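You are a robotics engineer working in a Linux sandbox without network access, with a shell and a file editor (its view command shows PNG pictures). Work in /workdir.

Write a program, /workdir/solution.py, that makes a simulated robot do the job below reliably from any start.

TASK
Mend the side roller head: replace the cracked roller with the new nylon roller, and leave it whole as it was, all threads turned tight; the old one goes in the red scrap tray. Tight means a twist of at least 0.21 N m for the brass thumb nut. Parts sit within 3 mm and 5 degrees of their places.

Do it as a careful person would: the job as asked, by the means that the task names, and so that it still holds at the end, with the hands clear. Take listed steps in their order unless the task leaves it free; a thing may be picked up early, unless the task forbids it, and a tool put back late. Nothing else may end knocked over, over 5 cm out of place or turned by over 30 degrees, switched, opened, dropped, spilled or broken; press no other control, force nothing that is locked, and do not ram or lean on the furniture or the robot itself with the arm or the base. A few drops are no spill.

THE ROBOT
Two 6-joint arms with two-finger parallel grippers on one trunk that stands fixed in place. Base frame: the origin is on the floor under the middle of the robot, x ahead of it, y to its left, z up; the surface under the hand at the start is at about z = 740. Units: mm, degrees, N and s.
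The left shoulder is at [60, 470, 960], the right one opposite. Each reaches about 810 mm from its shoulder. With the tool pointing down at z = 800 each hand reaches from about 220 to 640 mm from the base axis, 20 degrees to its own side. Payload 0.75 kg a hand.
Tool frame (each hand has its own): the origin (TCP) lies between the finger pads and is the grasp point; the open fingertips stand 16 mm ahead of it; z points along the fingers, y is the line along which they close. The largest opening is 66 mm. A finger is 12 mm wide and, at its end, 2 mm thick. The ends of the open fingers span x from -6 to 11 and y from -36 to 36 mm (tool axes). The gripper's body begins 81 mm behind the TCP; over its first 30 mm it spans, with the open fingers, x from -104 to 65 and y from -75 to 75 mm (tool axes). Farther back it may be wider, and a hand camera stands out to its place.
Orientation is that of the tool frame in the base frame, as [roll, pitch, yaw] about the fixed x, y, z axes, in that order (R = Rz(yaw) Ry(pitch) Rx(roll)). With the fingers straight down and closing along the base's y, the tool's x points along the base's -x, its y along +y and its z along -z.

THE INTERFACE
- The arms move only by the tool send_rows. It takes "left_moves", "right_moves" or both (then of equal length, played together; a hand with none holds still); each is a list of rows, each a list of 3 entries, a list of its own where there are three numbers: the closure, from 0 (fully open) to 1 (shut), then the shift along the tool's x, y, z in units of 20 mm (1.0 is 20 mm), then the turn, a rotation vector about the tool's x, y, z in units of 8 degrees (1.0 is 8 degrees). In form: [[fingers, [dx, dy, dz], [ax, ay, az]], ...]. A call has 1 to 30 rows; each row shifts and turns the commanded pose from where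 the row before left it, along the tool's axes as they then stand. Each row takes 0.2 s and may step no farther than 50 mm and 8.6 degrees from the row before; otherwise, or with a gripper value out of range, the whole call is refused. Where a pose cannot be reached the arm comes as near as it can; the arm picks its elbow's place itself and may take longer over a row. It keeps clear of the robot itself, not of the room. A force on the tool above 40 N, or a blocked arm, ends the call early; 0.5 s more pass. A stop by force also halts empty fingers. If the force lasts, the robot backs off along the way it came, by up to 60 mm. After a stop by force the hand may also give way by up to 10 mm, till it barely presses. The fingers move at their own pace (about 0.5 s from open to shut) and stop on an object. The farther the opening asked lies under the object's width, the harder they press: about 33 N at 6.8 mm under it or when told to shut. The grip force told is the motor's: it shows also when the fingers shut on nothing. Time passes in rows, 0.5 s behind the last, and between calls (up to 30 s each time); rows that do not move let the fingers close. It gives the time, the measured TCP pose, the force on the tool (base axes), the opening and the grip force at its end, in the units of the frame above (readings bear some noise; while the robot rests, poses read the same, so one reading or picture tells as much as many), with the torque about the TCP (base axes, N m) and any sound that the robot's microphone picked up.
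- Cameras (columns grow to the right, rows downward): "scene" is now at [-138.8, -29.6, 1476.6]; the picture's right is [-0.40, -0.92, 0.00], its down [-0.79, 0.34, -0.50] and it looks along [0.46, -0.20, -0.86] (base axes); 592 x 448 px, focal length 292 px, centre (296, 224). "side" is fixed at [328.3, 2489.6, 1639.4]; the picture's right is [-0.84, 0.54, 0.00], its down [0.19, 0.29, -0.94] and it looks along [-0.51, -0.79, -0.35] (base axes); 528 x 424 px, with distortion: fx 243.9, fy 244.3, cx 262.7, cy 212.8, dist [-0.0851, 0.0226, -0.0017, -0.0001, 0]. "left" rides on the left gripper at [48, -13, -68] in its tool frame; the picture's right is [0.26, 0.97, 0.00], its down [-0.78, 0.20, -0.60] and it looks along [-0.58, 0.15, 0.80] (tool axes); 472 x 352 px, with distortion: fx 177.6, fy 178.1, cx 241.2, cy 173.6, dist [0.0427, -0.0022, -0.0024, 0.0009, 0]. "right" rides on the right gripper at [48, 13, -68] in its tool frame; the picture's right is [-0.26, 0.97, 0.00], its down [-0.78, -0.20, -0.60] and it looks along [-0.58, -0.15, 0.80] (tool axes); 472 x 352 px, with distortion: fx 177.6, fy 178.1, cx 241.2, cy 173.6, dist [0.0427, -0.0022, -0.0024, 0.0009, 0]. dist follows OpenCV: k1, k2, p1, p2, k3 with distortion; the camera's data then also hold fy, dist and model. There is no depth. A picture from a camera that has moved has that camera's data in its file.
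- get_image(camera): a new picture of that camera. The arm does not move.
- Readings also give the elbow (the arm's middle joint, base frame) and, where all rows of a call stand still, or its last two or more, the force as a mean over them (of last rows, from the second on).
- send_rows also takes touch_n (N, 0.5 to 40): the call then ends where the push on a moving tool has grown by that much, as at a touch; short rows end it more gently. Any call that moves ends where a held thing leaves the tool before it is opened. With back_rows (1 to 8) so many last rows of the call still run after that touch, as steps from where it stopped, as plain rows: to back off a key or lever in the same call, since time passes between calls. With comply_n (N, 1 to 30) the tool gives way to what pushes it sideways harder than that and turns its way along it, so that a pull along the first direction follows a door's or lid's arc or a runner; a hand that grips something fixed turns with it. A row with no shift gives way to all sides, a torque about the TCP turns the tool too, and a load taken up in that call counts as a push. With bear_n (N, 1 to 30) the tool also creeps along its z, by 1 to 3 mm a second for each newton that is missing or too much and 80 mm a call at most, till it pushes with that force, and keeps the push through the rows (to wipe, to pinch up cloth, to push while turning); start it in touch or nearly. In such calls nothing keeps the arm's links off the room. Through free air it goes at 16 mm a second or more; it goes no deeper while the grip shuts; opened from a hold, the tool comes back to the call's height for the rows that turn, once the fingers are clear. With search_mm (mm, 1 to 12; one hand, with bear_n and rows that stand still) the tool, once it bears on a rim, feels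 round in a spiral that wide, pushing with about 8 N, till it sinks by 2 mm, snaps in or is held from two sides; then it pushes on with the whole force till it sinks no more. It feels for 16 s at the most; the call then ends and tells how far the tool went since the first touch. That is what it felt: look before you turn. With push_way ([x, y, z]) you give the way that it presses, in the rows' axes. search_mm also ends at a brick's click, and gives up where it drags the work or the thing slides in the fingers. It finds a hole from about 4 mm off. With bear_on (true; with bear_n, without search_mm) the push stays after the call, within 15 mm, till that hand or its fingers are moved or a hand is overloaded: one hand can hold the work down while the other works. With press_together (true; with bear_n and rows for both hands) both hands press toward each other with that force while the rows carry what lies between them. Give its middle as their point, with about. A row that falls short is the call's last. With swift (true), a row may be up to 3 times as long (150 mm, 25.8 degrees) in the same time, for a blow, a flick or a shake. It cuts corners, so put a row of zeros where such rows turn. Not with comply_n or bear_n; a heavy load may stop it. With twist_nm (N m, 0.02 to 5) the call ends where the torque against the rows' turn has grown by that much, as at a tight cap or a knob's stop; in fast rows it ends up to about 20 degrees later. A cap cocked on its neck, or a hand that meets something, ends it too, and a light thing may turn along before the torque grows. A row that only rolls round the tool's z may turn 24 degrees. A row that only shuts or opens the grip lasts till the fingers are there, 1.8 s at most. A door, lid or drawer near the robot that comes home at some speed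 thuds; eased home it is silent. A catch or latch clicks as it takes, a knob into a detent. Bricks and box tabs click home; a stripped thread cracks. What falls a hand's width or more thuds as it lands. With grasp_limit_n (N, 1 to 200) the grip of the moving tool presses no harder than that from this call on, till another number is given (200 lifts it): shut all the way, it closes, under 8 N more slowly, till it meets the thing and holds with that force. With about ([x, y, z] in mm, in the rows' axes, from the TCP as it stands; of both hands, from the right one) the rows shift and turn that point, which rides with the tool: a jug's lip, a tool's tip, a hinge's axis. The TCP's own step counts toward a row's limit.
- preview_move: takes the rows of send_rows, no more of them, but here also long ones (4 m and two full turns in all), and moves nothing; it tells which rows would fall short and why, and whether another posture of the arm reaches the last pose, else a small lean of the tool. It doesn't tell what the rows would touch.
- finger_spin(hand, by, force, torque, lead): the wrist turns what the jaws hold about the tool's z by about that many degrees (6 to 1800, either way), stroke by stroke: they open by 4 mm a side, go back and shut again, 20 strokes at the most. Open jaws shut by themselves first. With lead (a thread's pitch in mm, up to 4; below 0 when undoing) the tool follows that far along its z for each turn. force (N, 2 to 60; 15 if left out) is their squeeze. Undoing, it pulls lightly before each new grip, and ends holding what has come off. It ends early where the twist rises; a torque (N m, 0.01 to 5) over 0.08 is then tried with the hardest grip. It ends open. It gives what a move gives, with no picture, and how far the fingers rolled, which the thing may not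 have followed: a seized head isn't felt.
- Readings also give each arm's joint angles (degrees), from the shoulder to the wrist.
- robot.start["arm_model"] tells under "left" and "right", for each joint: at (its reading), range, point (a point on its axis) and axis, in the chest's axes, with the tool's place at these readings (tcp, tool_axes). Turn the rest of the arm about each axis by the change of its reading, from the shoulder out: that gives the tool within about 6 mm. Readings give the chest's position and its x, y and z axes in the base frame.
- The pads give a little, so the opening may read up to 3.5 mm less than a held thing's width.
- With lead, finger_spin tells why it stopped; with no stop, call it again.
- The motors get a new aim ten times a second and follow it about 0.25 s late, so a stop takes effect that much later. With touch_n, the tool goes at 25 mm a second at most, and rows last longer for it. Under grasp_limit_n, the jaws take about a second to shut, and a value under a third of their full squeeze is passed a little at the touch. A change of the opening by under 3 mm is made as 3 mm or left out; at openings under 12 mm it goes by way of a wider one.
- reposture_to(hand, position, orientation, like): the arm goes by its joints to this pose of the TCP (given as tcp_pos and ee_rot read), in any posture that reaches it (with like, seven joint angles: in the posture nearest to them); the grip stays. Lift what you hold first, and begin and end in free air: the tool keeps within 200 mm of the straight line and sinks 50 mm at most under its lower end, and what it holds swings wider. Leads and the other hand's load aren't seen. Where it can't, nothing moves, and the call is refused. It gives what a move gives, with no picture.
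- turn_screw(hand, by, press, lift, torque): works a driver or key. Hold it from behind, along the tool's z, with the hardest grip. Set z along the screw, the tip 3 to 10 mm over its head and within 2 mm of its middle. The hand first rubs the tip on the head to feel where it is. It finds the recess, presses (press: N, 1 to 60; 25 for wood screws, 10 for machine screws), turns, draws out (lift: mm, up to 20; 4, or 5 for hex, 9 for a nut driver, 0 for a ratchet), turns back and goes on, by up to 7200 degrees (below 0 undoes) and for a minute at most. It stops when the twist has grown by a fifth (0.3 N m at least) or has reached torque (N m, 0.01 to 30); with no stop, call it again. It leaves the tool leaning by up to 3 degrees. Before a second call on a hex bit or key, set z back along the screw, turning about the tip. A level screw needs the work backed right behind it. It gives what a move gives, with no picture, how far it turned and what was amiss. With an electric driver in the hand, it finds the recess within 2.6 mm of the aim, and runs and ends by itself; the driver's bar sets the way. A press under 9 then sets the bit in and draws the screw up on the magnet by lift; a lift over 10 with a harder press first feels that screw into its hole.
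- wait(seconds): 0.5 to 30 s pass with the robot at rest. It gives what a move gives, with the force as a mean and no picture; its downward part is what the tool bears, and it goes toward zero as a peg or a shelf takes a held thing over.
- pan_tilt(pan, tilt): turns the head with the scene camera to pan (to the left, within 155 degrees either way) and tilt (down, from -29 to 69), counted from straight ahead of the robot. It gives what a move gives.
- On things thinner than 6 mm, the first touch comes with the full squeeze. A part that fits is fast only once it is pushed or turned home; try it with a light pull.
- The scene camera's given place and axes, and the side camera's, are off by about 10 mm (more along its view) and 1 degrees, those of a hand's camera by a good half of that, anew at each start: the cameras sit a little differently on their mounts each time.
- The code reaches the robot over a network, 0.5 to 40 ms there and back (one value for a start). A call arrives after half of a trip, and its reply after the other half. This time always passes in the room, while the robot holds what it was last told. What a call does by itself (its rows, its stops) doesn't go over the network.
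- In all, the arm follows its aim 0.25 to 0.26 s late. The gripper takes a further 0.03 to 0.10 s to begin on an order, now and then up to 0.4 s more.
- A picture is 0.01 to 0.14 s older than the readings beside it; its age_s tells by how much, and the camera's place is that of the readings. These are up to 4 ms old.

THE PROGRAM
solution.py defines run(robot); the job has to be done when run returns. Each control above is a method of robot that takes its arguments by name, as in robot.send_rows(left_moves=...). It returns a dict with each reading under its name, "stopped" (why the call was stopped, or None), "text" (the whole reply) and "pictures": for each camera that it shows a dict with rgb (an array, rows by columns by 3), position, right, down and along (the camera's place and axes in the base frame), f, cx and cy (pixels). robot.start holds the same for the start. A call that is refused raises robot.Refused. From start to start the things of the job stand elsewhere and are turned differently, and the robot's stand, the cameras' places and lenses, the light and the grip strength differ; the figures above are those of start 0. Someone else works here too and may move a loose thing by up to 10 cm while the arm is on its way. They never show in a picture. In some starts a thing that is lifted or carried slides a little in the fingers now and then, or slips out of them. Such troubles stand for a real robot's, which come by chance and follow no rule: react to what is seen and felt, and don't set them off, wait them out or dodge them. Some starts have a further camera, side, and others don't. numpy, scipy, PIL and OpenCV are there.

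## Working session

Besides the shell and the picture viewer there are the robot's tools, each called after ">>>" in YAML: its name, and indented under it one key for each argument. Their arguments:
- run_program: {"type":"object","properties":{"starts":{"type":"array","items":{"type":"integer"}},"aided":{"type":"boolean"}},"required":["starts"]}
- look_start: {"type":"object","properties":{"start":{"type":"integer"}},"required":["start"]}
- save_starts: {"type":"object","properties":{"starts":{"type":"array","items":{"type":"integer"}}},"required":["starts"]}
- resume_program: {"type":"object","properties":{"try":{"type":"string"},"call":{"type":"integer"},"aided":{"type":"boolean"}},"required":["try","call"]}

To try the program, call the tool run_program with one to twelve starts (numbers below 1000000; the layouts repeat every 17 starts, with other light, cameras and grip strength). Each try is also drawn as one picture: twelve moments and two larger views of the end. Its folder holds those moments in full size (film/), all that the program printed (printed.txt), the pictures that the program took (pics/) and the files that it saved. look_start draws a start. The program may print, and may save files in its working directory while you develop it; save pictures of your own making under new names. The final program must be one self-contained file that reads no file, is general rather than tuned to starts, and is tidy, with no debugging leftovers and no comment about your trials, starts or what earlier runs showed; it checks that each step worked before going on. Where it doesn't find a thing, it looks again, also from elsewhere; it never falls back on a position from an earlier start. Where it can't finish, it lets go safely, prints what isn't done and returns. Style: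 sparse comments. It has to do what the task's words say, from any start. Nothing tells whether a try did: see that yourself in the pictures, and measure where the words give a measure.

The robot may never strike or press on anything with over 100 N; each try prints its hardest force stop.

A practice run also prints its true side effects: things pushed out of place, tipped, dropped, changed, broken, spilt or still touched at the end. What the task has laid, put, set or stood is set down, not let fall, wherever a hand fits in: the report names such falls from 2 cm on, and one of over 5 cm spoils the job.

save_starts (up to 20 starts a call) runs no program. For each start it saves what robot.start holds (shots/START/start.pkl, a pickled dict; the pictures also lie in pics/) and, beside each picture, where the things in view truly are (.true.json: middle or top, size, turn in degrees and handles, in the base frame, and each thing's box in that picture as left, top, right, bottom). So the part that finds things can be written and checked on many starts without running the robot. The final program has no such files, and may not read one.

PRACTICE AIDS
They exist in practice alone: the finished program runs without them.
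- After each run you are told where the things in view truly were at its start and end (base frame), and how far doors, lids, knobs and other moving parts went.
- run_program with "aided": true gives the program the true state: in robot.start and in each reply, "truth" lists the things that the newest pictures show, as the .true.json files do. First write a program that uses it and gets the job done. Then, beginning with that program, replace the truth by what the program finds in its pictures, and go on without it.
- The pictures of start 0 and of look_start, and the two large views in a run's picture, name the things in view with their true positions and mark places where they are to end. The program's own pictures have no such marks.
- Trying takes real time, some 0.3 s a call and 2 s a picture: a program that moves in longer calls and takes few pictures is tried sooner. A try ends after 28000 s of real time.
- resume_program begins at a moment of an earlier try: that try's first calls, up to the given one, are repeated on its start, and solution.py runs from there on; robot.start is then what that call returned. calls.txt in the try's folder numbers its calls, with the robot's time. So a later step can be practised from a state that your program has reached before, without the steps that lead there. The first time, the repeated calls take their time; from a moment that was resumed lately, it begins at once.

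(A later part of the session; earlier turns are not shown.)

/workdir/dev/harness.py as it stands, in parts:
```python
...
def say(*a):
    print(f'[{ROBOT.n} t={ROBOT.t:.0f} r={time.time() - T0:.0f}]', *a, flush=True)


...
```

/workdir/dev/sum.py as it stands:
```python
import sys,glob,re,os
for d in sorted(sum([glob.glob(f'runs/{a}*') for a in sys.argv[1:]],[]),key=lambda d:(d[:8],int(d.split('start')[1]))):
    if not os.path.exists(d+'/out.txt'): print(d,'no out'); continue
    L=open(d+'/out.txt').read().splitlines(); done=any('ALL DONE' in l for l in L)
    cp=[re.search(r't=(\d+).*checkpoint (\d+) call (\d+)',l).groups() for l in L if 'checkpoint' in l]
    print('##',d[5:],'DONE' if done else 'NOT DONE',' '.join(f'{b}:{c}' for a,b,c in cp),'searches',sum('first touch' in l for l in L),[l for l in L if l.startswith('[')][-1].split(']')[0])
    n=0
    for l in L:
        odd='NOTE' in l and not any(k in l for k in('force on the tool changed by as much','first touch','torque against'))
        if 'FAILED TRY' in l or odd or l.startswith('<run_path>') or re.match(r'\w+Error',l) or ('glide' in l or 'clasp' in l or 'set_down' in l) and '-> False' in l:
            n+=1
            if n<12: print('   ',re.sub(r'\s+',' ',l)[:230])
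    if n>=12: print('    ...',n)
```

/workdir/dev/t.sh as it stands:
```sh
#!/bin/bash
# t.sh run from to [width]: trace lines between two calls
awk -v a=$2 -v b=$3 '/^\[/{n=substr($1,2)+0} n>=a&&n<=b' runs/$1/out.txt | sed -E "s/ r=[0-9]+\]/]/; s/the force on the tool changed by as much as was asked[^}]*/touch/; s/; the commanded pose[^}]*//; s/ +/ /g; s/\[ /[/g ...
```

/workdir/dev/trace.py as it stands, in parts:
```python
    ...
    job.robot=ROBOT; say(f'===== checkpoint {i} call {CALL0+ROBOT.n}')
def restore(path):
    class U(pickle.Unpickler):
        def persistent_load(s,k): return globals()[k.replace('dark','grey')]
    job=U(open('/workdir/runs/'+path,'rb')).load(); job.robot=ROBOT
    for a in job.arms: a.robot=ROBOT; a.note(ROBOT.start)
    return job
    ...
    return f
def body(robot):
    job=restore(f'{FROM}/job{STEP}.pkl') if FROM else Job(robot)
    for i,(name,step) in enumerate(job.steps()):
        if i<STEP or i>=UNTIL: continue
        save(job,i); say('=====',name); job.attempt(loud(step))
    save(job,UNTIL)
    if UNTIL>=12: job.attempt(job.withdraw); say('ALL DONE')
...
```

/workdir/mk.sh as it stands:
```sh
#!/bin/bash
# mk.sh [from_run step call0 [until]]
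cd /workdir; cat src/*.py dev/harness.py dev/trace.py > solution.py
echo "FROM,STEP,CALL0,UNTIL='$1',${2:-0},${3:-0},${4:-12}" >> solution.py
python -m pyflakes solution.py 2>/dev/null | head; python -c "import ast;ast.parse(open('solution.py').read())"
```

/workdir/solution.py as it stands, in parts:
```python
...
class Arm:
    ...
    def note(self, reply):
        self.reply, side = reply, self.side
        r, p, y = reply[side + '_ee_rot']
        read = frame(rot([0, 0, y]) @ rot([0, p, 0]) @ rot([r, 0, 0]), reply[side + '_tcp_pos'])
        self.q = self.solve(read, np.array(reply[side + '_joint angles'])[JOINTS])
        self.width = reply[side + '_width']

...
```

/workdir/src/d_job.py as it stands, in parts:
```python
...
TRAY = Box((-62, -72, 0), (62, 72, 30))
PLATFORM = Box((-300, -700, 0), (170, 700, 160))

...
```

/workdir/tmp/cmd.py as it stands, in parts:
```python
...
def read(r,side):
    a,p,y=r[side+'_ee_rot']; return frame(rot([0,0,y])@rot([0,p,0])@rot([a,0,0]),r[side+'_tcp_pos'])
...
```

```bash
cd /workdir && sed -i 's/(170, 700, 160)/(163, 700, 160)/' src/d_job.py && python - <<'E'
s=open('dev/trace.py').read()
s=s.replace('''def body(robot):
    job=restore''','''def pick_checkpoint(robot):
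    import glob,re
    global FROM,STEP,CALL0
    best=[]
    for d in sum([glob.glob('/workdir/runs/'+a+'*') for a in FROM.split()],[]):
        for t,i,c in re.findall(r't=(\\d+).*checkpoint (\\d+) call (\\d+)',open(d+'/out.txt').read()):
            if abs(float(t)-robot.start['time_s'])<1.5:
                j=restore(os.path.basename(d)+f'/job{i}.pkl',False)
                best.append((sum(np.abs(np.array(a.reply[a.side+'_tcp_pos'])-robot.start[a.side+'_tcp_pos']).sum() for a in j.arms),-int(i),os.path.basename(d),int(c)))
    _,i,FROM,CALL0=min(best); STEP=-i; say('resuming',FROM,STEP,CALL0,_)
def body(robot):
    if FROM and robot.start['time_s']>0: pick_checkpoint(robot)
    else: globals()['FROM']=''
    job=restore''')
s=s.replace("def restore(path):","def restore(path,note=True):").replace("for a in job.arms: a.robot=ROBOT; a.note(ROBOT.start)","for a in job.arms*note: a.robot=ROBOT; a.note(ROBOT.start)")
open('dev/trace.py','w').write(s)
open('mk.sh','w').write('''#!/bin/bash
# mk.sh "run prefixes to resume from" [until]
cd /workdir; cat src/*.py dev/harness.py dev/trace.py > solution.py
echo "FROM,STEP,CALL0,UNTIL='$1',0,0,${2:-12}" >> solution.py
python -m pyflakes solution.py 2>/dev/null | head; python -c "import ast;ast.parse(open('solution.py').read())"
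''')
E
./mk.sh "021" 12
```

```text
(no output)
```

>>> resume_program:
  try: "021_start1"
  call: 306
  aided: true

```text
start 1: the program ran to its end; ended at 801 s after 173 calls; force stops 3, the hardest at 58 N; side effects: none; picture: runs/023_start1/film.png
truly, at the start (base frame, mm): nylon roller middle [450.0, 15.0, 784.0], turned -90.0 degrees; steel roller middle [450.0, 15.0, 818.0], turned -90.0 degrees; nylon roller middle [576.0, 161.0, 760.0], turned 5.0 degrees; nylon roller middle [450.0, -155.0, 784.0], turned -90.0 degrees; steel roller middle [450.0, -155.0, 818.0], turned -90.0 degrees; tie bar middle [450.0, -70.0, 839.0], turned -90.0 degrees; brass thumb nut middle [450.0, 15.0, 853.0], turned -90.0 degrees; brass thumb nut middle [450.0, -155.0, 853.0], turned -90.0 degrees; cracked roller middle [450.0, -70.0, 784.0], turned -90.0 degrees; former scrap top [465.0, -345.0, 744.0], turned -90.0 degrees; hose spigot middle [433.0, 336.0, 765.0], turned -90.0 degrees; red scrap tray middle [465.0, -345.0, 755.0], turned -90.0 degrees
truly, at the end (base frame, mm): nylon roller middle [450.0, 15.0, 784.0], turned -90.0 degrees; steel roller middle [450.0, 15.0, 818.0], turned -90.0 degrees; nylon roller middle [450.0, -70.0, 784.0], turned -56.0 degrees; steel roller middle [450.0, -70.0, 818.0], turned -90.0 degrees; nylon roller middle [450.0, -155.0, 784.0], turned -90.0 degrees; steel roller middle [450.0, -155.0, 818.0], turned -90.0 degrees; tie bar middle [450.0, -70.0, 839.0], turned -90.0 degrees; brass thumb nut middle [450.0, 15.0, 853.0], turned -159.0 degrees; brass thumb nut middle [450.0, -155.0, 853.0], turned 11.0 degrees; cracked roller middle [460.0, -345.0, 764.0], turned -119.0 degrees; former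 scrap top [465.0, -345.0, 744.0], turned -90.0 degrees; hose spigot middle [433.0, 336.0, 765.0], turned -90.0 degrees; red scrap tray middle [465.0, -345.0, 755.0], turned -90.0 degrees
```

>>> resume_program:
  try: "021_start6"
  call: 307
  aided: true

```text
start 6: the program ran to its end; ended at 787 s after 163 calls; force stops 0; side effects: none; picture: runs/024_start6/film.png
truly, at the start (base frame, mm): nylon roller middle [450.0, 15.0, 784.0], turned -90.0 degrees; steel roller middle [450.0, 15.0, 818.0], turned -90.0 degrees; nylon roller middle [617.0, 103.0, 760.0], turned 130.0 degrees; steel roller middle [450.0, -70.0, 818.0], turned -90.0 degrees; nylon roller middle [450.0, -155.0, 784.0], turned -90.0 degrees; steel roller middle [450.0, -155.0, 818.0], turned -90.0 degrees; tie bar middle [450.0, -70.0, 839.0], turned -90.0 degrees; brass thumb nut middle [450.0, 15.0, 853.0], turned -90.0 degrees; brass thumb nut middle [450.0, -155.0, 853.0], turned -90.0 degrees; cracked roller middle [450.0, -70.0, 784.0], turned -90.0 degrees; former scrap top [465.0, -345.0, 744.0], turned -90.0 degrees; red scrap tray middle [465.0, -345.0, 755.0], turned -90.0 degrees; hose spigot middle [433.0, 336.0, 765.0], turned -90.0 degrees; drain plug middle [443.0, 408.0, 765.0], turned -90.0 degrees; vent cap middle [573.0, 336.0, 757.0], turned 90.0 degrees
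truly, at the end (base frame, mm): nylon roller middle [450.0, 15.0, 784.0], turned -90.0 degrees; steel roller middle [450.0, 15.0, 818.0], turned -90.0 degrees; nylon roller middle [450.0, -70.0, 784.0], turned 62.0 degrees; steel roller middle [450.0, -70.0, 818.0], turned -90.0 degrees; nylon roller middle [450.0, -155.0, 784.0], turned -90.0 degrees; steel roller middle [450.0, -155.0, 818.0], turned -90.0 degrees; tie bar middle [450.0, -70.0, 839.0], turned -90.0 degrees; brass thumb nut middle [450.0, 15.0, 853.0], turned 153.0 degrees; brass thumb nut middle [450.0, -155.0, 853.0], turned -54.0 degrees; cracked roller middle [456.0, -345.0, 764.0], turned -118.0 degrees; former scrap top [465.0, -345.0, 744.0], turned -90.0 degrees; red scrap tray middle [465.0, -345.0, 755.0], turned -90.0 degrees; float ball middle [573.0, 408.0, 769.0], turned 90.0 degrees; vent cap middle [573.0, 336.0, 757.0], turned 90.0 degrees
```

```bash
cd /workdir; python dev/sum.py 023 024; dev/t.sh 023_start1 0 36 170 | grep -v "^\[[0-9]* t=[0-9]*\] *observe" ; grep -h "stroke\|swing_open" runs/023_start1/out.txt runs/024_start6/out.txt | awk '{for(i=1;i<=NF;i++) if($i ~ /tcp/) {print; break}}' | sed -E 's/ +/ /g; s/\[ /[/g' | sed -E 's/.*\] (s[a-z_]*) ([LR]).*tcp\[([^]]*)\].*tw(.*)/\1 \2 \3 \4/' | paste - - | head -50
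```

```text
## 023_start1 DONE 9:306 10:359 11:420 12:478 searches 0 [173 t=801 r=558
    [25 t=555 r=390] NOTE {'stopped in row 3 (right hand)': 'the held thing left the tool; the commanded pose is now the measured one'} 
    [25 t=555 r=390] FAILED TRY: the tie bar has slipped out of the fingers
## 024_start6 DONE 9:307 10:337 11:401 12:469 searches 0 [163 t=787 r=571
[0 t=506] resuming 021_start1 9 306 6.900000000000006
[0 t=506] ===== checkpoint 9 call 306
[0 t=506] ===== refit the tie bar
[2 t=508] spot R view(free) tie bar 250 -> True [-131.2 -299.4 1.5] part q0.84 n305 x[0. 0.4 1.5 0. -0.1 0.2]
[2 t=508] plan_pick R tie bar 0 -> ([-131.2 -299.4 1.5] [0. 0. 21.] True) tcp[-158.1 -309. 158.8] w65.1 F[2.0, 1.1, -0.6] tw0.04
[5 t=513] spot R view tie bar 0 -> False [-131.2 -299.4 1.5] part q0.02 n226 x[-0.1 -0.6 0.1 0. -0. 0.6]
[7 t=517] spot R view(free) tie bar 250 -> True [-77.7 -345.2 2.1] part q0.84 n288 x[-0.7 -0.6 2.1 -0.2 -0. -0.1] | part q0.73 n203 x[2.9 -0.3 1.5 0.1 0. -0.1] | part q0.
[7 t=517] plan_pick R tie bar 0 -> ([-77.7 -345.2 2.1] [60. 0. 21.] False) tcp[-159.1 -310.1 158.7] w48.4 F[1.9, 1.1, 0.2] tw0.02
[10 t=531] spot R view tie bar 0 -> True [-78.4 -346.6 0.7] part q1.00 n305 x[1.4 -0.8 0.7 0.8 -0.2 0.]
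[13 t=535] clasp R tie bar [-78.4 -346.6 0.7] -> True tcp[-78.6 -406.6 20.6] w27.3 load[-78.4 -346.6 0.7] tilt[0. 0.] yaw-89.69 F[-0.1, -1.3, 7.0] tw-0.03
[15 t=539] let_go R [-123.6 -383.2 0.] -> None tcp[-124.1 -443.5 21.2] w48.4 F[1.2, -0.8, -2.8] tw-0.02
[15 t=539] pull_clear R -> None tcp[-124.1 -443.5 21.2] w48.4 F[1.2, -0.8, -2.8] tw-0.02
[18 t=545] spot R view tie bar 250 -> True [-123.3 -382.9 2.] part q0.82 n305 x[-0.4 0.3 2. -0.1 -0.2 -0.2]
[18 t=545] plan_pick R tie bar 0 -> ([-123.3 -382.9 2.] [0. 0. 21.] True) tcp[-152.1 -386.6 158.5] w48.4 F[2.3, 0.3, 0.0] tw-0.00
[21 t=550] spot R view tie bar 0 -> True [-123.8 -382.9 0.9] part q1.00 n222 x[0. -0.5 0.9 0.6 -0.2 -0.1]
[24 t=554] clasp R tie bar [-123.8 -382.9 0.9] -> True tcp[-123.4 -382.8 20.9] w27.7 load[-123.8 -382.9 0.9] tilt[-0. 0.] yaw-89.78 F[0.4, 0.6, 4.5] tw-0.03
[25 t=555] NOTE {'stopped in row 3 (right hand)': 'the held thing left the tool} 
[25 t=555] FAILED TRY: the tie bar has slipped out of the fingers
[28 t=560] regain -> None
[30 t=563] spot R view tie bar 250 -> True [-124.7 -383.5 1.7] part q0.84 n305 x[0.9 2.2 1.7 -0.1 -0.3 0.1]
[30 t=563] plan_pick R tie bar 0 -> ([-124.7 -383.5 1.7] [2.4 0. 20.7] True) tcp[-155.9 -385.3 159.4] w10.1 F[1.9, 0.3, 0.1] tw0.01
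[33 t=568] spot R view tie bar 0 -> True [-125.2 -384.1 1.] part q1.00 n210 x[0.6 -0.6 1. 0.8 -0.1 -0.1]
[36 t=572] clasp R tie bar [-125.2 -384.1 1.] -> True tcp[-125. -386.5 21.1] w27.7 load[-125.2 -384.1 1.] tilt[-0. 0.] yaw-90.03 F[-1.1, -2.1, 14.2] tw0.02
swing_open R -0.6 -86.6 136.  0.01	stroke R -0.7 -85.7 134.8 -0.00
swing_open R 0.2 -85.4 133.5 -0.00	stroke R -0.2 -84.8 132.4 0.04
swing_open R 0.8 -85.2 131.6 -0.01	stroke R 0.1 -84.2 130.5 0.02
swing_open R -0.1 -85.1 129.7 0.01	stroke R -0.2 -84.7 128.8 0.04
swing_open R -0.1 -85. 128.6 0.01	stroke R -0.8 -85.9 127.8 0.07
swing_open R 0.6 -85.5 127.8 -0.01	stroke R -0.3 -84.7 127.2 -0.01
swing_open R -0.8 -85.7 127.3 -0.00	stroke R -4.7 -77.6 127.3 0.03
swing_open R 0.1 -86.1 127.3 -0.01	stroke R -0.9 -86.1 127.3 0.12
swing_open R -0.7 -85. 127.9 0.02	swing_open L -1.1 86.2 136.8 0.01
stroke L 0. 86.4 134.9 0.05	swing_open L -0.3 86.8 134.5 0.01
stroke L -0.5 86.6 132.1 0.05	swing_open L -0. 86.9 129.5 0.01
stroke L -0.5 86.6 127.8 0.06	swing_open L -0.6 87.1 126.4 -0.00
stroke L -0.3 86.4 129.1 0.05	swing_open L 0.6 85.9 130.3 0.01
stroke L -0.2 86.3 127.9 0.07	swing_open L 0.8 85.9 129.1 0.03
stroke L -0.4 86.6 126.5 0.04	swing_open L 1. 85.4 129.2 0.02
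stroke L 2.6 94.8 127.  -0.21	swing_open L 0.3 89.4 130.1 -0.03
stroke L -0. 86.9 128.1 0.46	swing_open L -1.4 87.4 127.5 0.01
swing_open R 0.4 -85.5 136.  0.01	stroke R 0. -84.5 134.4 0.02
swing_open R -0.6 -87. 132.5 0.04	stroke R -0.6 -85.8 131.4 0.02
swing_open R 0.1 -85.8 130.9 0.03	stroke R -0.2 -84.9 129.8 0.09
swing_open R 0.1 -85.8 129.  -0.04	stroke R -0.9 -85.6 128.  -0.01
swing_open R 0.7 -85.5 129.1 -0.02	stroke R 0.3 -84. 128.2 0.03
swing_open R 0.3 -85. 127.8 0.01	stroke R -0.2 -84.9 127.4 0.00
swing_open R 0.1 -85.5 128.  0.03	stroke R -0.1 -85. 128.  -0.02
swing_open R 0.2 -85.7 128.1 -0.03	stroke R -0.3 -85.3 128.  0.09
swing_open R -0.7 -84.7 128.3 -0.01	swing_open L -2.3 87. 128.1 0.00
stroke L -0.7 85.8 129.9 0.04	swing_open L 0. 85.6 130.7 -0.01
stroke L -0.6 85.9 127.9 0.04	swing_open L -0.2 85.7 129.5 0.02
stroke L -0.9 86. 126.9 0.09	swing_open L -1.8 84.9 126.3 -0.03
stroke L -0.1 85.5 135.9 0.02	swing_open L 0.6 85.3 132.2 0.02
stroke L -0.1 85.5 130.4 0.07	swing_open L 0.3 85.8 132.4 -0.02
stroke L 0.4 85.5 131.  0.06	swing_open L 0.4 85.5 132.1 -0.02
stroke L -0.3 88.9 130.3 -0.16	swing_open L -0.8 89.7 128.8 -0.02
stroke L -0.5 86.1 128.7 0.37	swing_open L -0.8 86.6 130.9 0.01
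```

```bash
cd /workdir && ./mk.sh "" 12
```

```text
(no output)
```

>>> run_program:
  starts: [7,16,0,3,4,8,10,11]
  aided: true

```text
start 7: the program ran to its end; ended at 1017 s after 525 calls; force stops 0; side effects: none; picture: runs/025_start7/film.png
truly, at the start (base frame, mm): nylon roller middle [500.0, 15.0, 784.0], turned -90.0 degrees; steel roller middle [500.0, 15.0, 818.0], turned -90.0 degrees; nylon roller middle [378.0, 53.0, 760.0], turned 25.0 degrees; steel roller middle [500.0, -70.0, 818.0], turned -90.0 degrees; nylon roller middle [500.0, -155.0, 784.0], turned -90.0 degrees; steel roller middle [500.0, -155.0, 818.0], turned -90.0 degrees; tie bar middle [500.0, -70.0, 839.0], turned -90.0 degrees; brass thumb nut middle [500.0, 15.0, 853.0], turned -90.0 degrees; brass thumb nut middle [500.0, -155.0, 853.0], turned -90.0 degrees; cracked roller middle [500.0, -70.0, 784.0], turned -90.0 degrees; former scrap top [515.0, -345.0, 744.0], turned -90.0 degrees
truly, at the end (base frame, mm): nylon roller middle [500.0, 15.0, 784.0], turned -90.0 degrees; steel roller middle [500.0, 15.0, 818.0], turned -90.0 degrees; nylon roller middle [500.0, -70.0, 784.0], turned 1.0 degrees; steel roller middle [500.0, -70.0, 818.0], turned -93.0 degrees; nylon roller middle [500.0, -155.0, 784.0], turned -90.0 degrees; steel roller middle [500.0, -155.0, 818.0], turned -90.0 degrees; tie bar middle [501.0, -69.0, 839.0], turned -90.0 degrees; brass thumb nut middle [500.0, 15.0, 853.0], turned 31.0 degrees; brass thumb nut middle [500.0, -155.0, 853.0], turned 109.0 degrees; cracked roller middle [516.0, -346.0, 764.0], turned -118.0 degrees; former scrap top [515.0, -345.0, 744.0], turned -90.0 degrees; red scrap tray middle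 [515.0, -345.0, 755.0], turned -90.0 degrees; black thumb nut middle [560.0, 336.0, 756.0], turned 90.0 degrees

start 16: the program ran to its end; ended at 969 s after 518 calls; force stops 0; side effects: none; picture: runs/025_start16/film.png
truly, at the start (base frame, mm): nylon roller middle [500.0, 15.0, 784.0], turned -90.0 degrees; steel roller middle [500.0, 15.0, 818.0], turned -90.0 degrees; nylon roller middle [541.0, 160.0, 760.0], turned 70.0 degrees; nylon roller middle [500.0, -155.0, 784.0], turned -90.0 degrees; steel roller middle [500.0, -155.0, 818.0], turned -90.0 degrees; tie bar middle [500.0, -70.0, 839.0], turned -90.0 degrees; brass thumb nut middle [500.0, 15.0, 853.0], turned -90.0 degrees; brass thumb nut middle [500.0, -155.0, 853.0], turned -90.0 degrees; cracked roller middle [500.0, -70.0, 784.0], turned -90.0 degrees; former scrap top [515.0, -345.0, 744.0], turned -90.0 degrees; hose spigot middle [483.0, 336.0, 765.0], turned -90.0 degrees; red scrap tray middle [515.0, -345.0, 755.0], turned -90.0 degrees; roller leaflet middle [719.0, 5.0, 873.0], turned -92.0 degrees; drain plug middle [492.0, 408.0, 765.0], turned -90.0 degrees
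truly, at the end (base frame, mm): nylon roller middle [500.0, 15.0, 784.0], turned -90.0 degrees; steel roller middle [500.0, 15.0, 818.0], turned -90.0 degrees; nylon roller middle [500.0, -70.0, 784.0], turned 4.0 degrees; steel roller middle [500.0, -70.0, 818.0], turned -91.0 degrees; nylon roller middle [500.0, -155.0, 784.0], turned -90.0 degrees; steel roller middle [500.0, -155.0, 818.0], turned -90.0 degrees; tie bar middle [500.0, -69.0, 839.0], turned -90.0 degrees; brass thumb nut middle [500.0, 15.0, 853.0], turned 46.0 degrees; brass thumb nut middle [500.0, -155.0, 853.0], turned 130.0 degrees; cracked roller middle [515.0, -344.0, 764.0], turned -117.0 degrees; former scrap top [515.0, -345.0, 744.0], turned -90.0 degrees; red scrap tray middle [515.0, -345.0, 755.0], turned -90.0 degrees

start 0: the program ran to its end; ended at 627 s after 383 calls; force stops 0; side effects: none; picture: runs/025_start0/film.png
truly, at the start (base frame, mm): nylon roller middle [450.0, 65.0, 784.0], turned -90.0 degrees; steel roller middle [450.0, 65.0, 818.0], turned -90.0 degrees; nylon roller middle [344.0, 52.0, 760.0], turned 110.0 degrees; steel roller middle [450.0, -20.0, 818.0], turned -90.0 degrees; nylon roller middle [450.0, -105.0, 784.0], turned -90.0 degrees; steel roller middle [450.0, -105.0, 818.0], turned -90.0 degrees; tie bar middle [450.0, -20.0, 839.0], turned -90.0 degrees; brass thumb nut middle [450.0, 65.0, 853.0], turned -90.0 degrees; brass thumb nut middle [450.0, -105.0, 853.0], turned -90.0 degrees; cracked roller middle [450.0, -20.0, 784.0], turned -90.0 degrees; former scrap top [465.0, -295.0, 744.0], turned -90.0 degrees; red scrap tray middle [465.0, -295.0, 755.0], turned -90.0 degrees; roller leaflet middle [774.0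, -105.0, 873.0], turned -80.0 degrees
truly, at the end (base frame, mm): nylon roller middle [450.0, 65.0, 784.0], turned -90.0 degrees; steel roller middle [450.0, 65.0, 818.0], turned -90.0 degrees; nylon roller middle [450.0, -20.0, 784.0], turned 124.0 degrees; steel roller middle [450.0, -20.0, 818.0], turned -117.0 degrees; nylon roller middle [450.0, -105.0, 784.0], turned -90.0 degrees; steel roller middle [450.0, -105.0, 818.0], turned -90.0 degrees; tie bar middle [450.0, -20.0, 839.0], turned -90.0 degrees; brass thumb nut middle [450.0, 65.0, 853.0], turned 113.0 degrees; brass thumb nut middle [450.0, -105.0, 853.0], turned 132.0 degrees; cracked roller middle [465.0, -292.0, 764.0], turned -112.0 degrees; former scrap top [465.0, -295.0, 744.0], turned -90.0 degrees; hose spigot middle [433.0, 386.0, 765.0], turned -90.0 degrees; drain plug middle [443.0, 458.0, 765.0], turned -90.0 degrees; red scrap tray middle [465.0, -295.0, 755.0], turned -90.0 degrees; black thumb nut middle [510.0, 386.0, 756.0], turned 90.0 degrees; black thumb nut middle [510.0, 458.0, 756.0], turned 90.0 degrees

start 3: the program ran to its end; ended at 642 s after 432 calls; force stops 0; side effects: none; picture: runs/025_start3/film.png
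truly, at the start (base frame, mm): nylon roller middle [450.0, 15.0, 784.0], turned -90.0 degrees; steel roller middle [450.0, 15.0, 818.0], turned -90.0 degrees; nylon roller middle [286.0, 33.0, 760.0], turned 145.0 degrees; steel roller middle [450.0, -70.0, 818.0], turned -90.0 degrees; nylon roller middle [450.0, -155.0, 784.0], turned -90.0 degrees; steel roller middle [450.0, -155.0, 818.0], turned -90.0 degrees; tie bar middle [450.0, -70.0, 839.0], turned -90.0 degrees; brass thumb nut middle [450.0, 15.0, 853.0], turned -90.0 degrees; brass thumb nut middle [450.0, -155.0, 853.0], turned -90.0 degrees; cracked roller middle [450.0, -70.0, 784.0], turned -90.0 degrees; former scrap top [465.0, -345.0, 744.0], turned -90.0 degrees; red scrap tray middle [465.0, -345.0, 755.0], turned -90.0 degrees; hose spigot middle [433.0, 336.0, 765.0], turned -90.0 degrees; black thumb nut middle [510.0, 336.0, 756.0], turned 90.0 degrees; drain plug middle [443.0, 408.0, 765.0], turned -90.0 degrees
truly, at the end (base frame, mm): nylon roller middle [450.0, 15.0, 784.0], turned -90.0 degrees; steel roller middle [450.0, 15.0, 818.0], turned -90.0 degrees; nylon roller middle [450.0, -70.0, 784.0], turned 125.0 degrees; steel roller middle [450.0, -70.0, 818.0], turned -90.0 degrees; nylon roller middle [450.0, -155.0, 784.0], turned -90.0 degrees; steel roller middle [450.0, -155.0, 818.0], turned -90.0 degrees; tie bar middle [450.0, -70.0, 839.0], turned -90.0 degrees; brass thumb nut middle [450.0, 15.0, 853.0], turned 72.0 degrees; brass thumb nut middle [450.0, -155.0, 853.0], turned 136.0 degrees; cracked roller middle [468.0, -345.0, 764.0], turned -118.0 degrees; former scrap top [465.0, -345.0, 744.0], turned -90.0 degrees; red scrap tray middle [465.0, -345.0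, 755.0], turned -90.0 degrees; roller leaflet middle [802.0, -140.0, 873.0], turned -84.0 degrees; float ball middle [573.0, 408.0, 769.0], turned 90.0 degrees
^^^^^^^^^^^^^^^^^^^^^^^^^^^^^^^^^^^^
  File "solution.py", line 1444, in g
    try: r=f(self,*a,**k)
           ~^^^^^^^^^^^^^
  File "solution.py", line 1203, in stroke
    raise Failed(f'the fingers find no hold on the {nut.name}')
<run_path>.Failed: the fingers find no hold on the left thumb nut

start 4: the program ran to its end; ended at 608 s after 380 calls; force stops 0; side effects: none; picture: runs/025_start4/film.png
truly, at the start (base frame, mm): nylon roller middle [450.0, 65.0, 784.0], turned -90.0 degrees; steel roller middle [450.0, 65.0, 818.0], turned -90.0 degrees; nylon roller middle [471.0, 291.0, 760.0], turned 99.0 degrees; steel roller middle [450.0, -20.0, 818.0], turned -90.0 degrees; nylon roller middle [450.0, -105.0, 784.0], turned -90.0 degrees; steel roller middle [450.0, -105.0, 818.0], turned -90.0 degrees; tie bar middle [450.0, -20.0, 839.0], turned -90.0 degrees; brass thumb nut middle [450.0, 65.0, 853.0], turned -90.0 degrees; brass thumb nut middle [450.0, -105.0, 853.0], turned -90.0 degrees; cracked roller middle [450.0, -20.0, 784.0], turned -90.0 degrees; former scrap top [465.0, -295.0, 744.0], turned -90.0 degrees; red scrap tray middle [465.0, -295.0, 755.0], turned -90.0 degrees
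truly, at the end (base frame, mm): nylon roller middle [450.0, 65.0, 784.0], turned -90.0 degrees; steel roller middle [450.0, 65.0, 818.0], turned -90.0 degrees; nylon roller middle [450.0, -20.0, 784.0], turned 44.0 degrees; steel roller middle [450.0, -20.0, 818.0], turned -87.0 degrees; nylon roller middle [450.0, -105.0, 784.0], turned -90.0 degrees; steel roller middle [450.0, -105.0, 818.0], turned -90.0 degrees; tie bar middle [451.0, -19.0, 839.0], turned -90.0 degrees; brass thumb nut middle [450.0, 65.0, 853.0], turned 112.0 degrees; brass thumb nut middle [450.0, -105.0, 853.0], turned 135.0 degrees; cracked roller middle [463.0, -296.0, 764.0], turned -114.0 degrees; former scrap top [465.0, -295.0, 744.0], turned -90.0 degrees; hose spigot middle [433.0, 386.0, 765.0], turned -90.0 degrees; drain plug middle [442.0, 458.0, 765.0], turned -90.0 degrees; red scrap tray middle [465.0, -295.0, 755.0], turned -90.0 degrees; float ball middle [573.0, 458.0, 769.0], turned 90.0 degrees

start 8: the program ran to its end; ended at 584 s after 367 calls; force stops 0; side effects: none; picture: runs/025_start8/film.png
truly, at the start (base frame, mm): nylon roller middle [450.0, 65.0, 784.0], turned -90.0 degrees; steel roller middle [450.0, 65.0, 818.0], turned -90.0 degrees; nylon roller middle [304.0, -39.0, 760.0], turned 97.0 degrees; steel roller middle [450.0, -20.0, 818.0], turned -90.0 degrees; nylon roller middle [450.0, -105.0, 784.0], turned -90.0 degrees; steel roller middle [450.0, -105.0, 818.0], turned -90.0 degrees; tie bar middle [450.0, -20.0, 839.0], turned -90.0 degrees; brass thumb nut middle [450.0, 65.0, 853.0], turned -90.0 degrees; brass thumb nut middle [450.0, -105.0, 853.0], turned -90.0 degrees; cracked roller middle [450.0,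 -20.0, 784.0], turned -90.0 degrees; former scrap top [465.0, -295.0, 744.0], turned -90.0 degrees; red scrap tray middle [465.0, -295.0, 755.0], turned -90.0 degrees; hose spigot middle [433.0, 386.0, 765.0], turned -90.0 degrees; drain plug middle [442.0, 458.0, 765.0], turned -90.0 degrees
truly, at the end (base frame, mm): nylon roller middle [450.0, 65.0, 784.0], turned -90.0 degrees; steel roller middle [450.0, 65.0, 818.0], turned -90.0 degrees; nylon roller middle [450.0, -20.0, 784.0], turned 88.0 degrees; steel roller middle [450.0, -20.0, 818.0], turned -86.0 degrees; nylon roller middle [450.0, -105.0, 784.0], turned -90.0 degrees; steel roller middle [450.0, -105.0, 818.0], turned -90.0 degrees; tie bar middle [451.0, -19.0, 839.0], turned -90.0 degrees; brass thumb nut middle [450.0, 65.0, 853.0], turned 129.0 degrees; brass thumb nut middle [450.0, -105.0, 853.0], turned 135.0 degrees; cracked roller middle [465.0, -294.0, 764.0], turned -114.0 degrees; former scrap top [465.0, -295.0, 744.0], turned -90.0 degrees; red scrap tray middle [465.0, -295.0, 755.0], turned -90.0 degrees; float ball middle [573.0, 458.0, 769.0], turned 90.0 degrees

start 10: the program ran to its end; ended at 333 s after 203 calls; force stops 0; side effects: none; picture: runs/025_start10/film.png
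truly, at the start (base frame, mm): nylon roller middle [450.0, 15.0, 784.0], turned -90.0 degrees; steel roller middle [450.0, 15.0, 818.0], turned -90.0 degrees; nylon roller middle [303.0, 232.0, 760.0], turned 49.0 degrees; steel roller middle [450.0, -70.0, 818.0], turned -90.0 degrees; nylon roller middle [450.0, -155.0, 784.0], turned -90.0 degrees; steel roller middle [450.0, -155.0, 818.0], turned -90.0 degrees; tie bar middle [450.0, -70.0, 839.0], turned -90.0 degrees; brass thumb nut middle [450.0, 15.0, 853.0], turned -90.0 degrees; brass thumb nut middle [450.0, -155.0, 853.0], turned -90.0 degrees; cracked roller middle [450.0, -70.0, 784.0], turned -90.0 degrees; former scrap top [465.0, -345.0, 744.0], turned -90.0 degrees; hose spigot middle [433.0, 336.0, 765.0], turned -90.0 degrees; black thumb nut middle [510.0, 336.0, 756.0], turned 90.0 degrees; red scrap tray middle [465.0, -345.0, 755.0], turned -90.0 degrees; drain plug middle [443.0, 408.0, 765.0], turned -90.0 degrees; vent cap middle [573.0, 336.0, 757.0], turned 90.0 degrees
truly, at the end (base frame, mm): nylon roller middle [450.0, 15.0, 784.0], turned -90.0 degrees; steel roller middle [450.0, 15.0, 818.0], turned -90.0 degrees; nylon roller middle [311.0, 68.0, 760.0], turned 10.0 degrees; steel roller middle [450.0, -70.0, 818.0], turned -90.0 degrees; nylon roller middle [450.0, -155.0, 784.0], turned -90.0 degrees; steel roller middle [450.0, -155.0, 818.0], turned -90.0 degrees; tie bar middle [450.0, -70.0, 839.0], turned -90.0 degrees; brass thumb nut middle [354.0, 151.0, 748.0], turned -84.0 degrees; brass thumb nut middle [522.0, -607.0, 78.0], turned -172.0 degrees; cracked roller middle [450.0, -70.0, 784.0], turned -90.0 degrees; former scrap top [465.0, -345.0, 744.0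], turned -90.0 degrees; hose spigot middle [433.0, 336.0, 765.0], turned -90.0 degrees; drain plug middle [443.0, 408.0, 765.0], turned -90.0 degrees; black thumb nut middle [510.0, 336.0, 756.0], turned 90.0 degrees; red scrap tray middle [465.0, -345.0, 755.0], turned -90.0 degrees; black thumb nut middle [510.0, 408.0, 756.0], turned 90.0 degrees
part, least)
    ~~~~~~~~~~~~^^^^^^^^^^^^^^^^^^
  File "solution.py", line 1062, in pick_up
    self.locate(arm, part)
    ~~~~~~~~~~~^^^^^^^^^^^
  File "solution.py", line 903, in locate
    raise Failed(f'the {part.name} is not to be seen')
<run_path>.Failed: the right thumb nut is not to be seen

start 11: the program ran to its end; ended at 689 s after 412 calls; force stops 0; side effects: none; picture: runs/025_start11/film.png
truly, at the start (base frame, mm): nylon roller middle [450.0, 65.0, 784.0], turned -90.0 degrees; steel roller middle [450.0, 65.0, 818.0], turned -90.0 degrees; nylon roller middle [350.0, 74.0, 760.0], turned 55.0 degrees; steel roller middle [450.0, -20.0, 818.0], turned -90.0 degrees; nylon roller middle [450.0, -105.0, 784.0], turned -90.0 degrees; steel roller middle [450.0, -105.0, 818.0], turned -90.0 degrees; tie bar middle [450.0, -20.0, 839.0], turned -90.0 degrees; brass thumb nut middle [450.0, 65.0, 853.0], turned -90.0 degrees; brass thumb nut middle [450.0, -105.0, 853.0], turned -90.0 degrees; cracked roller middle [450.0, -20.0, 784.0], turned -90.0 degrees; former scrap top [465.0, -295.0, 744.0], turned -90.0 degrees; red scrap tray middle [465.0, -295.0, 755.0], turned -90.0 degrees; hose spigot middle [433.0, 386.0, 765.0], turned -90.0 degrees; black thumb nut middle [510.0, 386.0, 756.0], turned 90.0 degrees
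truly, at the end (base frame, mm): nylon roller middle [450.0, 65.0, 784.0], turned -90.0 degrees; steel roller middle [450.0, 65.0, 818.0], turned -90.0 degrees; nylon roller middle [450.0, -20.0, 784.0], turned 66.0 degrees; steel roller middle [450.0, -20.0, 818.0], turned -124.0 degrees; nylon roller middle [450.0, -105.0, 784.0], turned -90.0 degrees; steel roller middle [450.0, -105.0, 818.0], turned -90.0 degrees; tie bar middle [450.0, -20.0, 839.0], turned -90.0 degrees; brass thumb nut middle [450.0, 65.0, 853.0], turned 113.0 degrees; brass thumb nut middle [450.0, -105.0, 853.0], turned 127.0 degrees; cracked roller middle [460.0, -294.0, 764.0], turned -115.0 degrees; former scrap top [465.0, -295.0, 744.0], turned -90.0 degrees; hose spigot middle [433.0, 386.0, 765.0], turned -90.0 degrees; drain plug middle [443.0, 458.0, 765.0], turned -90.0 degrees; red scrap tray middle [465.0, -295.0, 755.0], turned -90.0 degrees; black thumb nut middle [510.0, 386.0, 756.0], turned 90.0 degrees; black thumb nut middle [510.0, 458.0, 756.0], turned 90.0 degrees
```

```bash
cd /workdir; python dev/sum.py 025; dev/t.sh 025_start10 112 135 210; cat runs/025_start10/printed.txt | tail -5 | cut -c1-300
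```

```text
## 025_start0 DONE 0:0 1:24 2:24 3:64 4:101 5:120 6:140 7:162 8:188 9:232 10:257 11:321 12:382 searches 2 [383 t=627 r=495
## 025_start3 NOT DONE 0:0 1:24 2:24 3:78 4:115 5:136 6:158 7:180 8:204 9:228 10:252 11:327 searches 0 [432 t=642 r=484
    [55 t=102 r=79] NOTE {'stopped in row 1 (left hand)': 'the held thing left the tool; the commanded pose is now the measured one'} 
    [55 t=102 r=79] FAILED TRY: the left thumb nut has slipped out of the fingers
    [302 t=474 r=372] FAILED TRY: the fingers find no hold on the right thumb nut
    [365 t=547 r=426] FAILED TRY: the fingers find no hold on the left thumb nut
    [381 t=570 r=441] FAILED TRY: the fingers find no hold on the left thumb nut
    [397 t=593 r=456] FAILED TRY: the fingers find no hold on the left thumb nut
    [413 t=616 r=469] FAILED TRY: the fingers find no hold on the left thumb nut
    [429 t=639 r=482] FAILED TRY: the fingers find no hold on the left thumb nut
    <run_path>.Failed: the fingers find no hold on the left thumb nut
## 025_start4 DONE 0:0 1:24 2:45 3:84 4:121 5:141 6:162 7:184 8:212 9:235 10:258 11:320 12:379 searches 1 [380 t=608 r=468
    [372 t=597 r=460] NOTE {'left hand out of reach, approached as far as the arm can': "row 1 (row 1: the arm can't take that pose from this posture; short by 0.0 mm and 3.0 degrees)"} 
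## 025_start7 DONE 0:0 1:24 2:24 3:99 4:139 5:160 6:179 7:201 8:254 9:285 10:311 11:386 12:524 searches 6 [525 t=1017 r=827
    [322 t=624 r=532] NOTE {'heard': 'thud', 'stopped in row 7 (right hand)': 'the held thing left the tool; the commanded pose is now the measured one'} 
    [322 t=624 r=532] FAILED TRY: the right thumb nut has slipped out of the fingers
    [383 t=724 r=605] NOTE {'right hand out of reach, approached as far as the arm can': "row 1 (row 1: the arm can't take that pose from this posture; short by 0.0 mm and 4.0 degrees)"} 
    [473 t=950 r=776] FAILED TRY: the fingers have caught on something beside the left thumb nut
    [493 t=982 r=799] FAILED TRY: the fingers have caught on something beside the left thumb nut
    [494 t=983 r=800] NOTE {'stopped in row 1 (left hand)': 'the held thing left the tool; the commanded pose is now the measured one'} 
## 025_start8 DONE 0:0 1:24 2:24 3:64 4:102 5:122 6:142 7:162 8:188 9:217 10:243 11:303 12:366 searches 1 [367 t=584 r=465
## 025_start10 NOT DONE 0:0 1:30 2:46 3:108 searches 0 [203 t=333 r=252
    [89 t=154 r=116] NOTE {'heard': 'thud', 'stopped in row 11 (left hand)': 'the held thing left the tool; the commanded pose is now the measured one'} 
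    [89 t=154 r=116] FAILED TRY: the left thumb nut has slipped out of the fingers
    [140 t=252 r=186] NOTE {'heard': 'thud', 'stopped in row 4 (right hand)': 'the held thing left the tool; the commanded pose is now the measured one'} 
    [140 t=252 r=186] FAILED TRY: the right thumb nut has slipped out of the fingers
    [142 t=254 r=188] NOTE {'heard': 'thud, thud, thud'} 
    [155 t=270 r=201] FAILED TRY: the right thumb nut is not to be seen
    [170 t=290 r=218] FAILED TRY: the right thumb nut is not to be seen
    [185 t=310 r=234] FAILED TRY: the right thumb nut is not to be seen
    [200 t=330 r=250] FAILED TRY: the right thumb nut is not to be seen
    <run_path>.Failed: the right thumb nut is not to be seen
## 025_start11 DONE 0:0 1:24 2:24 3:63 4:103 5:123 6:142 7:164 8:194 9:247 10:271 11:346 12:411 searches 4 [412 t=688 r=540
    [321 t=530 r=420] FAILED TRY: the fingers find no hold on the right thumb nut
    [408 t=682 r=537] NOTE {'left hand out of reach, approached as far as the arm can': "row 1 (row 1: the arm can't take that pose from this posture; short by 0.0 mm and 3.0 degrees)"} 
## 025_start16 DONE 0:0 1:24 2:40 3:114 4:151 5:170 6:189 7:209 8:237 9:264 10:293 11:357 12:517 searches 2 [518 t=969 r=772
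    [435 t=850 r=684] FAILED TRY: the fingers have caught on something beside the left thumb nut
    [454 t=880 r=706] FAILED TRY: the fingers have caught on something beside the left thumb nut
    [475 t=913 r=731] FAILED TRY: the fingers have caught on something beside the left thumb nut
    [492 t=935 r=746] FAILED TRY: the fingers have caught on something beside the left thumb nut
[112 t=181] observe R -> view head q0.89 n470 x[-1.9 -1.1 0.3 -0.1 0.4 0.1]
[114 t=183] observe R -> view head q0.89 n463 x[-0.3 -0.1 -0.2 0. 0. 0.]
[119 t=187] glide [0. -85. 134.] -> True tcp[-0.8 -86. 133.2] w49.0 F[1.8, 1.3, 0.3] tw0.00
[119 t=187] reach_for R right thumb nut [0. -85. 134.] 121.00 -> None tcp[-0.8 -86. 133.2] w49.0 F[1.8, 1.3, 0.3] tw0.00
[120 t=190] swing_open R right thumb nut 160 -> None tcp[-0.4 -86.9 132.4] w42.0 F[0.4, -0.3, 0.4] tw-0.03
[122 t=194] stroke R right thumb nut 160 -160 -> False tcp[0. -85.2 131.8] w29.0 F[-1.5, -0.6, 0.7] tw-0.06
[123 t=198] swing_open R right thumb nut 160 -> None tcp[-0.4 -85.6 131.1] w42.0 F[-2.2, -1.1, 0.2] tw-0.04
[124 t=202] stroke R right thumb nut 160 -160 -> False tcp[-0.4 -85.2 132.] w28.3 F[-0.6, -0.9, 5.7] tw-0.01
[125 t=206] swing_open R right thumb nut 160 -> None tcp[0. -84.8 131.7] w42.3 F[-0.1, 1.5, 0.8] tw-0.00
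[126 t=210] stroke R right thumb nut 160 -160 -> False tcp[0.4 -85. 132.6] w28.6 F[-0.5, -0.1, -0.3] tw-0.08
[127 t=214] swing_open R right thumb nut 160 -> None tcp[-0.2 -85.9 130.5] w41.6 F[-1.4, -1.1, -0.2] tw0.01
[128 t=218] stroke R right thumb nut 160 -160 -> False tcp[-1.5 -85.9 131.8] w29.0 F[-3.2, -1.3, 2.6] tw-0.09
[129 t=222] swing_open R right thumb nut 160 -> None tcp[-0.5 -85.3 131.8] w42.0 F[1.3, 1.2, -0.1] tw-0.00
[130 t=226] stroke R right thumb nut 160 -160 -> False tcp[-0.4 -85. 132.6] w28.1 F[-2.0, -1.4, 3.6] tw-0.04
[131 t=230] swing_open R right thumb nut 160 -> None tcp[-0.7 -85.9 132.9] w42.1 F[0.2, 0.4, -0.1] tw0.02
[132 t=234] stroke R right thumb nut 160 -160 -> False tcp[-0.9 -85.3 134.] w28.8 F[-2.2, -1.7, 4.3] tw-0.06
[133 t=238] swing_open R right thumb nut 160 -> None tcp[-1. -85.6 133.6] w41.9 F[0.2, 0.5, -0.9] tw-0.02
[134 t=242] stroke R right thumb nut 160 -160 -> False tcp[-0.6 -85.1 134.5] w28.8 F[-0.6, -0.1, 4.4] tw-0.02
[135 t=246] swing_open R right thumb nut 160 -> None tcp[-0.6 -84.9 133.8] w41.9 F[0.8, 0.8, -0.3] tw-0.04
    ~~~~~~~~~~~^^^^^^^^^^^
  File "solution.py", line 903, in locate
    raise Failed(f'the {part.name} is not to be seen')
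<run_path>.Failed: the right thumb nut is not to be seen
```

```bash
cd /workdir && dev/t.sh 025_start10 83 108 250; dev/t.sh 025_start10 136 146 250; echo; dev/t.sh 025_start7 314 334 250; echo; dev/t.sh 025_start3 52 66 250
```

```text
[83 t=143] stroke L left thumb nut 160 -160 -> False tcp[0.3 81.2 135.] w28.0 F[3.3, -2.6, -3.3] tw-0.09
[84 t=146] swing_open L left thumb nut 160 -> None tcp[-1.5 85. 134.4] w41.7 F[-2.4, 3.0, -0.4] tw-0.02
[85 t=149] stroke L left thumb nut 160 0 -> False tcp[-1.1 86.7 135.3] w28.7 F[-5.2, 7.3, -2.1] tw0.02
[88 t=151] observe L -> view part q0.83 n66 x[-0.1 -0.5 0.5 0.4 -0.5 0.] | head q0.72 n713 x[-0. 0.2 -0.3 0. 0. 0.]
[88 t=151] draw_off L left thumb nut -> None tcp[-0.8 86.2 157.3] w28.7 load[0.6 84.8 134.4] tilt[0.2 0.9] F[-5.1, 6.6, -1.3] tw-0.02
[88 t=151] unscrew L left thumb nut -> None tcp[-0.8 86.2 157.3] w28.7 load[0.6 84.8 134.4] tilt[0.2 0.9] F[-5.1, 6.6, -1.3] tw-0.02
[89 t=154] NOTE {'heard': 'thud', 'stopped in row 11 (left hand)': 'the held thing left the tool} 
[89 t=154] set_down L [-95. 220. 0.] RAISED Failed the left thumb nut has slipped out of the fingers
[89 t=154] FAILED TRY: the left thumb nut has slipped out of the fingers
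[92 t=158] regain -> None
[94 t=159] observe L -> view head q0.73 n222 x[-0.1 0. -0.1 0. -0. -0.]
[94 t=159] spot L view left thumb nut 250 -> True [-100.6 214. -0.2] part q0.99 n99 x[2.1 7.4 -0.2 -0.1 0.1 -0.]
[94 t=159] plan_pick L left thumb nut 0 -> ([-100.6 214. -0.2] [0.3 0. 23.] True) tcp[-112.6 237.7 161.1] w27.7 F[2.5, -2.9, -1.0] tw0.01
[97 t=162] observe L -> view head q0.67 n567 x[0.1 0.5 0.1 0. 0. 0.]
[97 t=162] spot L view left thumb nut 0 -> True [-101.1 214.2 0.4] part q0.90 n97 x[0.5 0.2 0.4 0. -0. -0.]
[100 t=166] clasp L left thumb nut [-101.1 214.2 0.4] -> True tcp[-101.8 212.9 23.1] w28.8 load[-101.1 214.2 0.4] tilt[-0. -0.] F[-0.5, 2.0, 5.7] tw-0.03
[102 t=168] observe L -> view part q0.94 n69 x[0. 0.9 0.1 -0.5 -0.7 0.] | head q0.69 n277 x[0.3 0.2 0.7 -0. -0. 0.]
[104 t=168] observe L -> view part q0.94 n68 x[0.3 0.1 0.3 0.1 -0.3 -0.] | head q0.72 n282 x[-0.1 0.1 -0.5 0. 0. 0.]
[106 t=172] NOTE {'stopped in row 7 (left hand)': "touch} 
[106 t=172] lower L [-95. 220. 0.] 4 -> 0.69 tcp[-96.7 221.5 22.9] w28.8 load[-96.9 222.1 0.7] tilt[0.3 0.5] F[-1.7, 1.4, 0.7] tw0.02
[107 t=173] let_go L [-96.9 222.1 0.7] -> None tcp[-97.5 222.4 23.1] w48.9 F[-1.7, 2.8, 0.5] tw-0.03
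[108 t=174] set_down L [-95. 220. 0.] -> True tcp[-98.4 225.1 62.3] w48.9 F[0.0, 0.3, -2.6] tw-0.02
[108 t=174] ===== checkpoint 3 call 108
[108 t=174] ===== take off the right thumb nut
[136 t=248] stroke R right thumb nut 160 0 -> False tcp[-0.1 -85.3 134.1] w28.1 F[0.5, 0.9, -0.7] tw-0.04
[139 t=250] observe R -> view head q0.89 n422 x[0.4 0.2 0.4 0. -0. -0.] | part q0.73 n66 x[-0.2 0.2 0.9 -0.1 0.7 0.]
[139 t=250] draw_off R right thumb nut -> None tcp[-1. -86.2 155.6] w28.1 load[-0.8 -86. 134.4] tilt[0.3 -0.2] F[0.9, 0.1, -1.9] tw-0.01
[139 t=250] unscrew R right thumb nut -> None tcp[-1. -86.2 155.6] w28.1 load[-0.8 -86. 134.4] tilt[0.3 -0.2] F[0.9, 0.1, -1.9] tw-0.01
[140 t=252] NOTE {'heard': 'thud', 'stopped in row 4 (right hand)': 'the held thing left the tool} 
[140 t=252] set_down R [-125. -120. 0.] RAISED Failed the right thumb nut has slipped out of the fingers
[140 t=252] FAILED TRY: the right thumb nut has slipped out of the fingers
[142 t=254] NOTE {'heard': 'thud, thud, thud'} 
[143 t=255] regain -> None
[145 t=256] observe R -> view head q0.75 n532 x[0.5 -0.6 0.5 0. -0.1 0.]
[145 t=256] spot R view right thumb nut 250 -> False [-45.8 -96.4 0.] part q0.54 n100 x[0.8 5.4 0.7 -0.1 -0. 0.] | part q0.49 n100 x[3.6 -0.3 -2.3 -0.1 0. 0.] | part q0.48 n100 x[-2.6 -0.5 1.2 -0.1 -0. -0.]

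[316 t=617] observe R -> view head q0.63 n341 x[0.1 0.7 1.4 0.2 -0.1 0.1]
[316 t=617] spot R view right thumb nut 0 -> True [-126.1 -120.8 0.7] part q0.90 n97 x[0. 0.2 0.7 -0.1 0.1 0.]
[319 t=620] clasp R right thumb nut [-126.1 -120.8 0.7] -> True tcp[-127.1 -119.7 21.5] w28.4 load[-126.1 -120.8 0.7] tilt[0. 0.] F[-2.7, -2.5, 3.7] tw0.03
[321 t=622] observe R -> view part q0.92 n66 x[0.1 -0.9 -0.5 0.7 -0.5 0.] | head q0.65 n194 x[0.1 -0.1 0.1 0. -0. 0.]
[322 t=624] NOTE {'heard': 'thud', 'stopped in row 7 (right hand)': 'the held thing left the tool} 
[322 t=624] slip_on R right thumb nut 112.00 RAISED Failed the right thumb nut has slipped out of the fingers
[322 t=624] FAILED TRY: the right thumb nut has slipped out of the fingers
[325 t=627] regain -> None
[327 t=629] observe R -> view head q0.81 n253 x[0.1 0.1 0.2 0. -0. 0.]
[327 t=629] spot R view right thumb nut 250 -> True [-128.4 -123.5 0.9] part q0.82 n97 x[6.2 -14.9 0.9 0.3 0.2 0.]
[327 t=629] plan_pick R right thumb nut 0 -> ([-128.4 -123.5 0.9] [0. 0. 23.] True) tcp[-134.3 -137. 160.4] w9.9 F[3.6, 2.1, -0.5] tw-0.04
[330 t=632] observe R -> view head q0.67 n330 x[-0.1 0.4 1.2 0.1 -0.1 0.1]
[330 t=632] spot R view right thumb nut 0 -> True [-128.8 -123.7 1.2] part q0.82 n97 x[0.2 -0.4 1.2 -0. 0.1 -0.]
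[333 t=636] clasp R right thumb nut [-128.8 -123.7 1.2] -> True tcp[-127.8 -124.5 24.1] w28.4 load[-128.8 -123.7 1.2] tilt[0. -0.] F[-2.6, -1.6, 1.0] tw0.04

[52 t=96] swing_open L left thumb nut 160 -> None tcp[-1.8 86.7 133.4] w42.2 F[0.1, -0.5, 0.1] tw0.01
[53 t=99] stroke L left thumb nut 160 0 -> False tcp[-1. 85.8 136.] w29.0 F[-0.8, 2.1, -3.0] tw-0.05
[55 t=102] NOTE {'stopped in row 1 (left hand)': 'the held thing left the tool} 
[55 t=102] draw_off L left thumb nut RAISED Failed the left thumb nut has slipped out of the fingers
[55 t=102] unscrew L left thumb nut RAISED Failed the left thumb nut has slipped out of the fingers
[55 t=102] FAILED TRY: the left thumb nut has slipped out of the fingers
[60 t=106] observe L -> view head q0.77 n1048 x[1.2 -0.9 -0.4 -0.2 -0.1 0.]
[60 t=106] height_on_post L view left thumb nut -> None part q0.13 n99 x[-0. -0. 0. 0. 0. -0.] | part q0.08 n99 x[-0. 0. -0.6 -0. -0. -0.] | part q0.04 n99 x[0. -0. 0.8 0. 0. 0.]
[62 t=107] observe L -> view head q0.74 n1199 x[1.1 0.2 -0.2 -0. -0.1 0.1]
[62 t=107] height_on_post L view left thumb nut -> None part q0.10 n99 x[-0. -0. -0.3 0. -0. -0.] | part q0.10 n99 x[0. 0. 0.5 -0. 0. -0.] | part q0.09 n99 x[0.1 0. 2.7 0. 0. 0.]
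[62 t=107] regain -> None
[64 t=109] observe L -> view head q0.74 n616 x[-0.6 0.1 0.1 0. 0.1 -0.]
[64 t=109] spot L view left thumb nut 250 -> True [-14.7 188.6 -0.3] part q0.72 n54 x[0.6 0.4 -0.3 0. -0. 0.] | part q0.51 n100 x[-1.2 -1.7 0.9 0. -0. -0.] | part q0.49 n90 x[-1.5 -0.2 -0.4 0. -0. -0.]
[64 t=109] plan_pick L left thumb nut 0 -> ([-14.7 188.6 -0.3] [2.8 0. 22.6] True) tcp[-23.8 108.7 158.] w28.2 F[-3.6, 3.5, -0.6] tw-0.02
```

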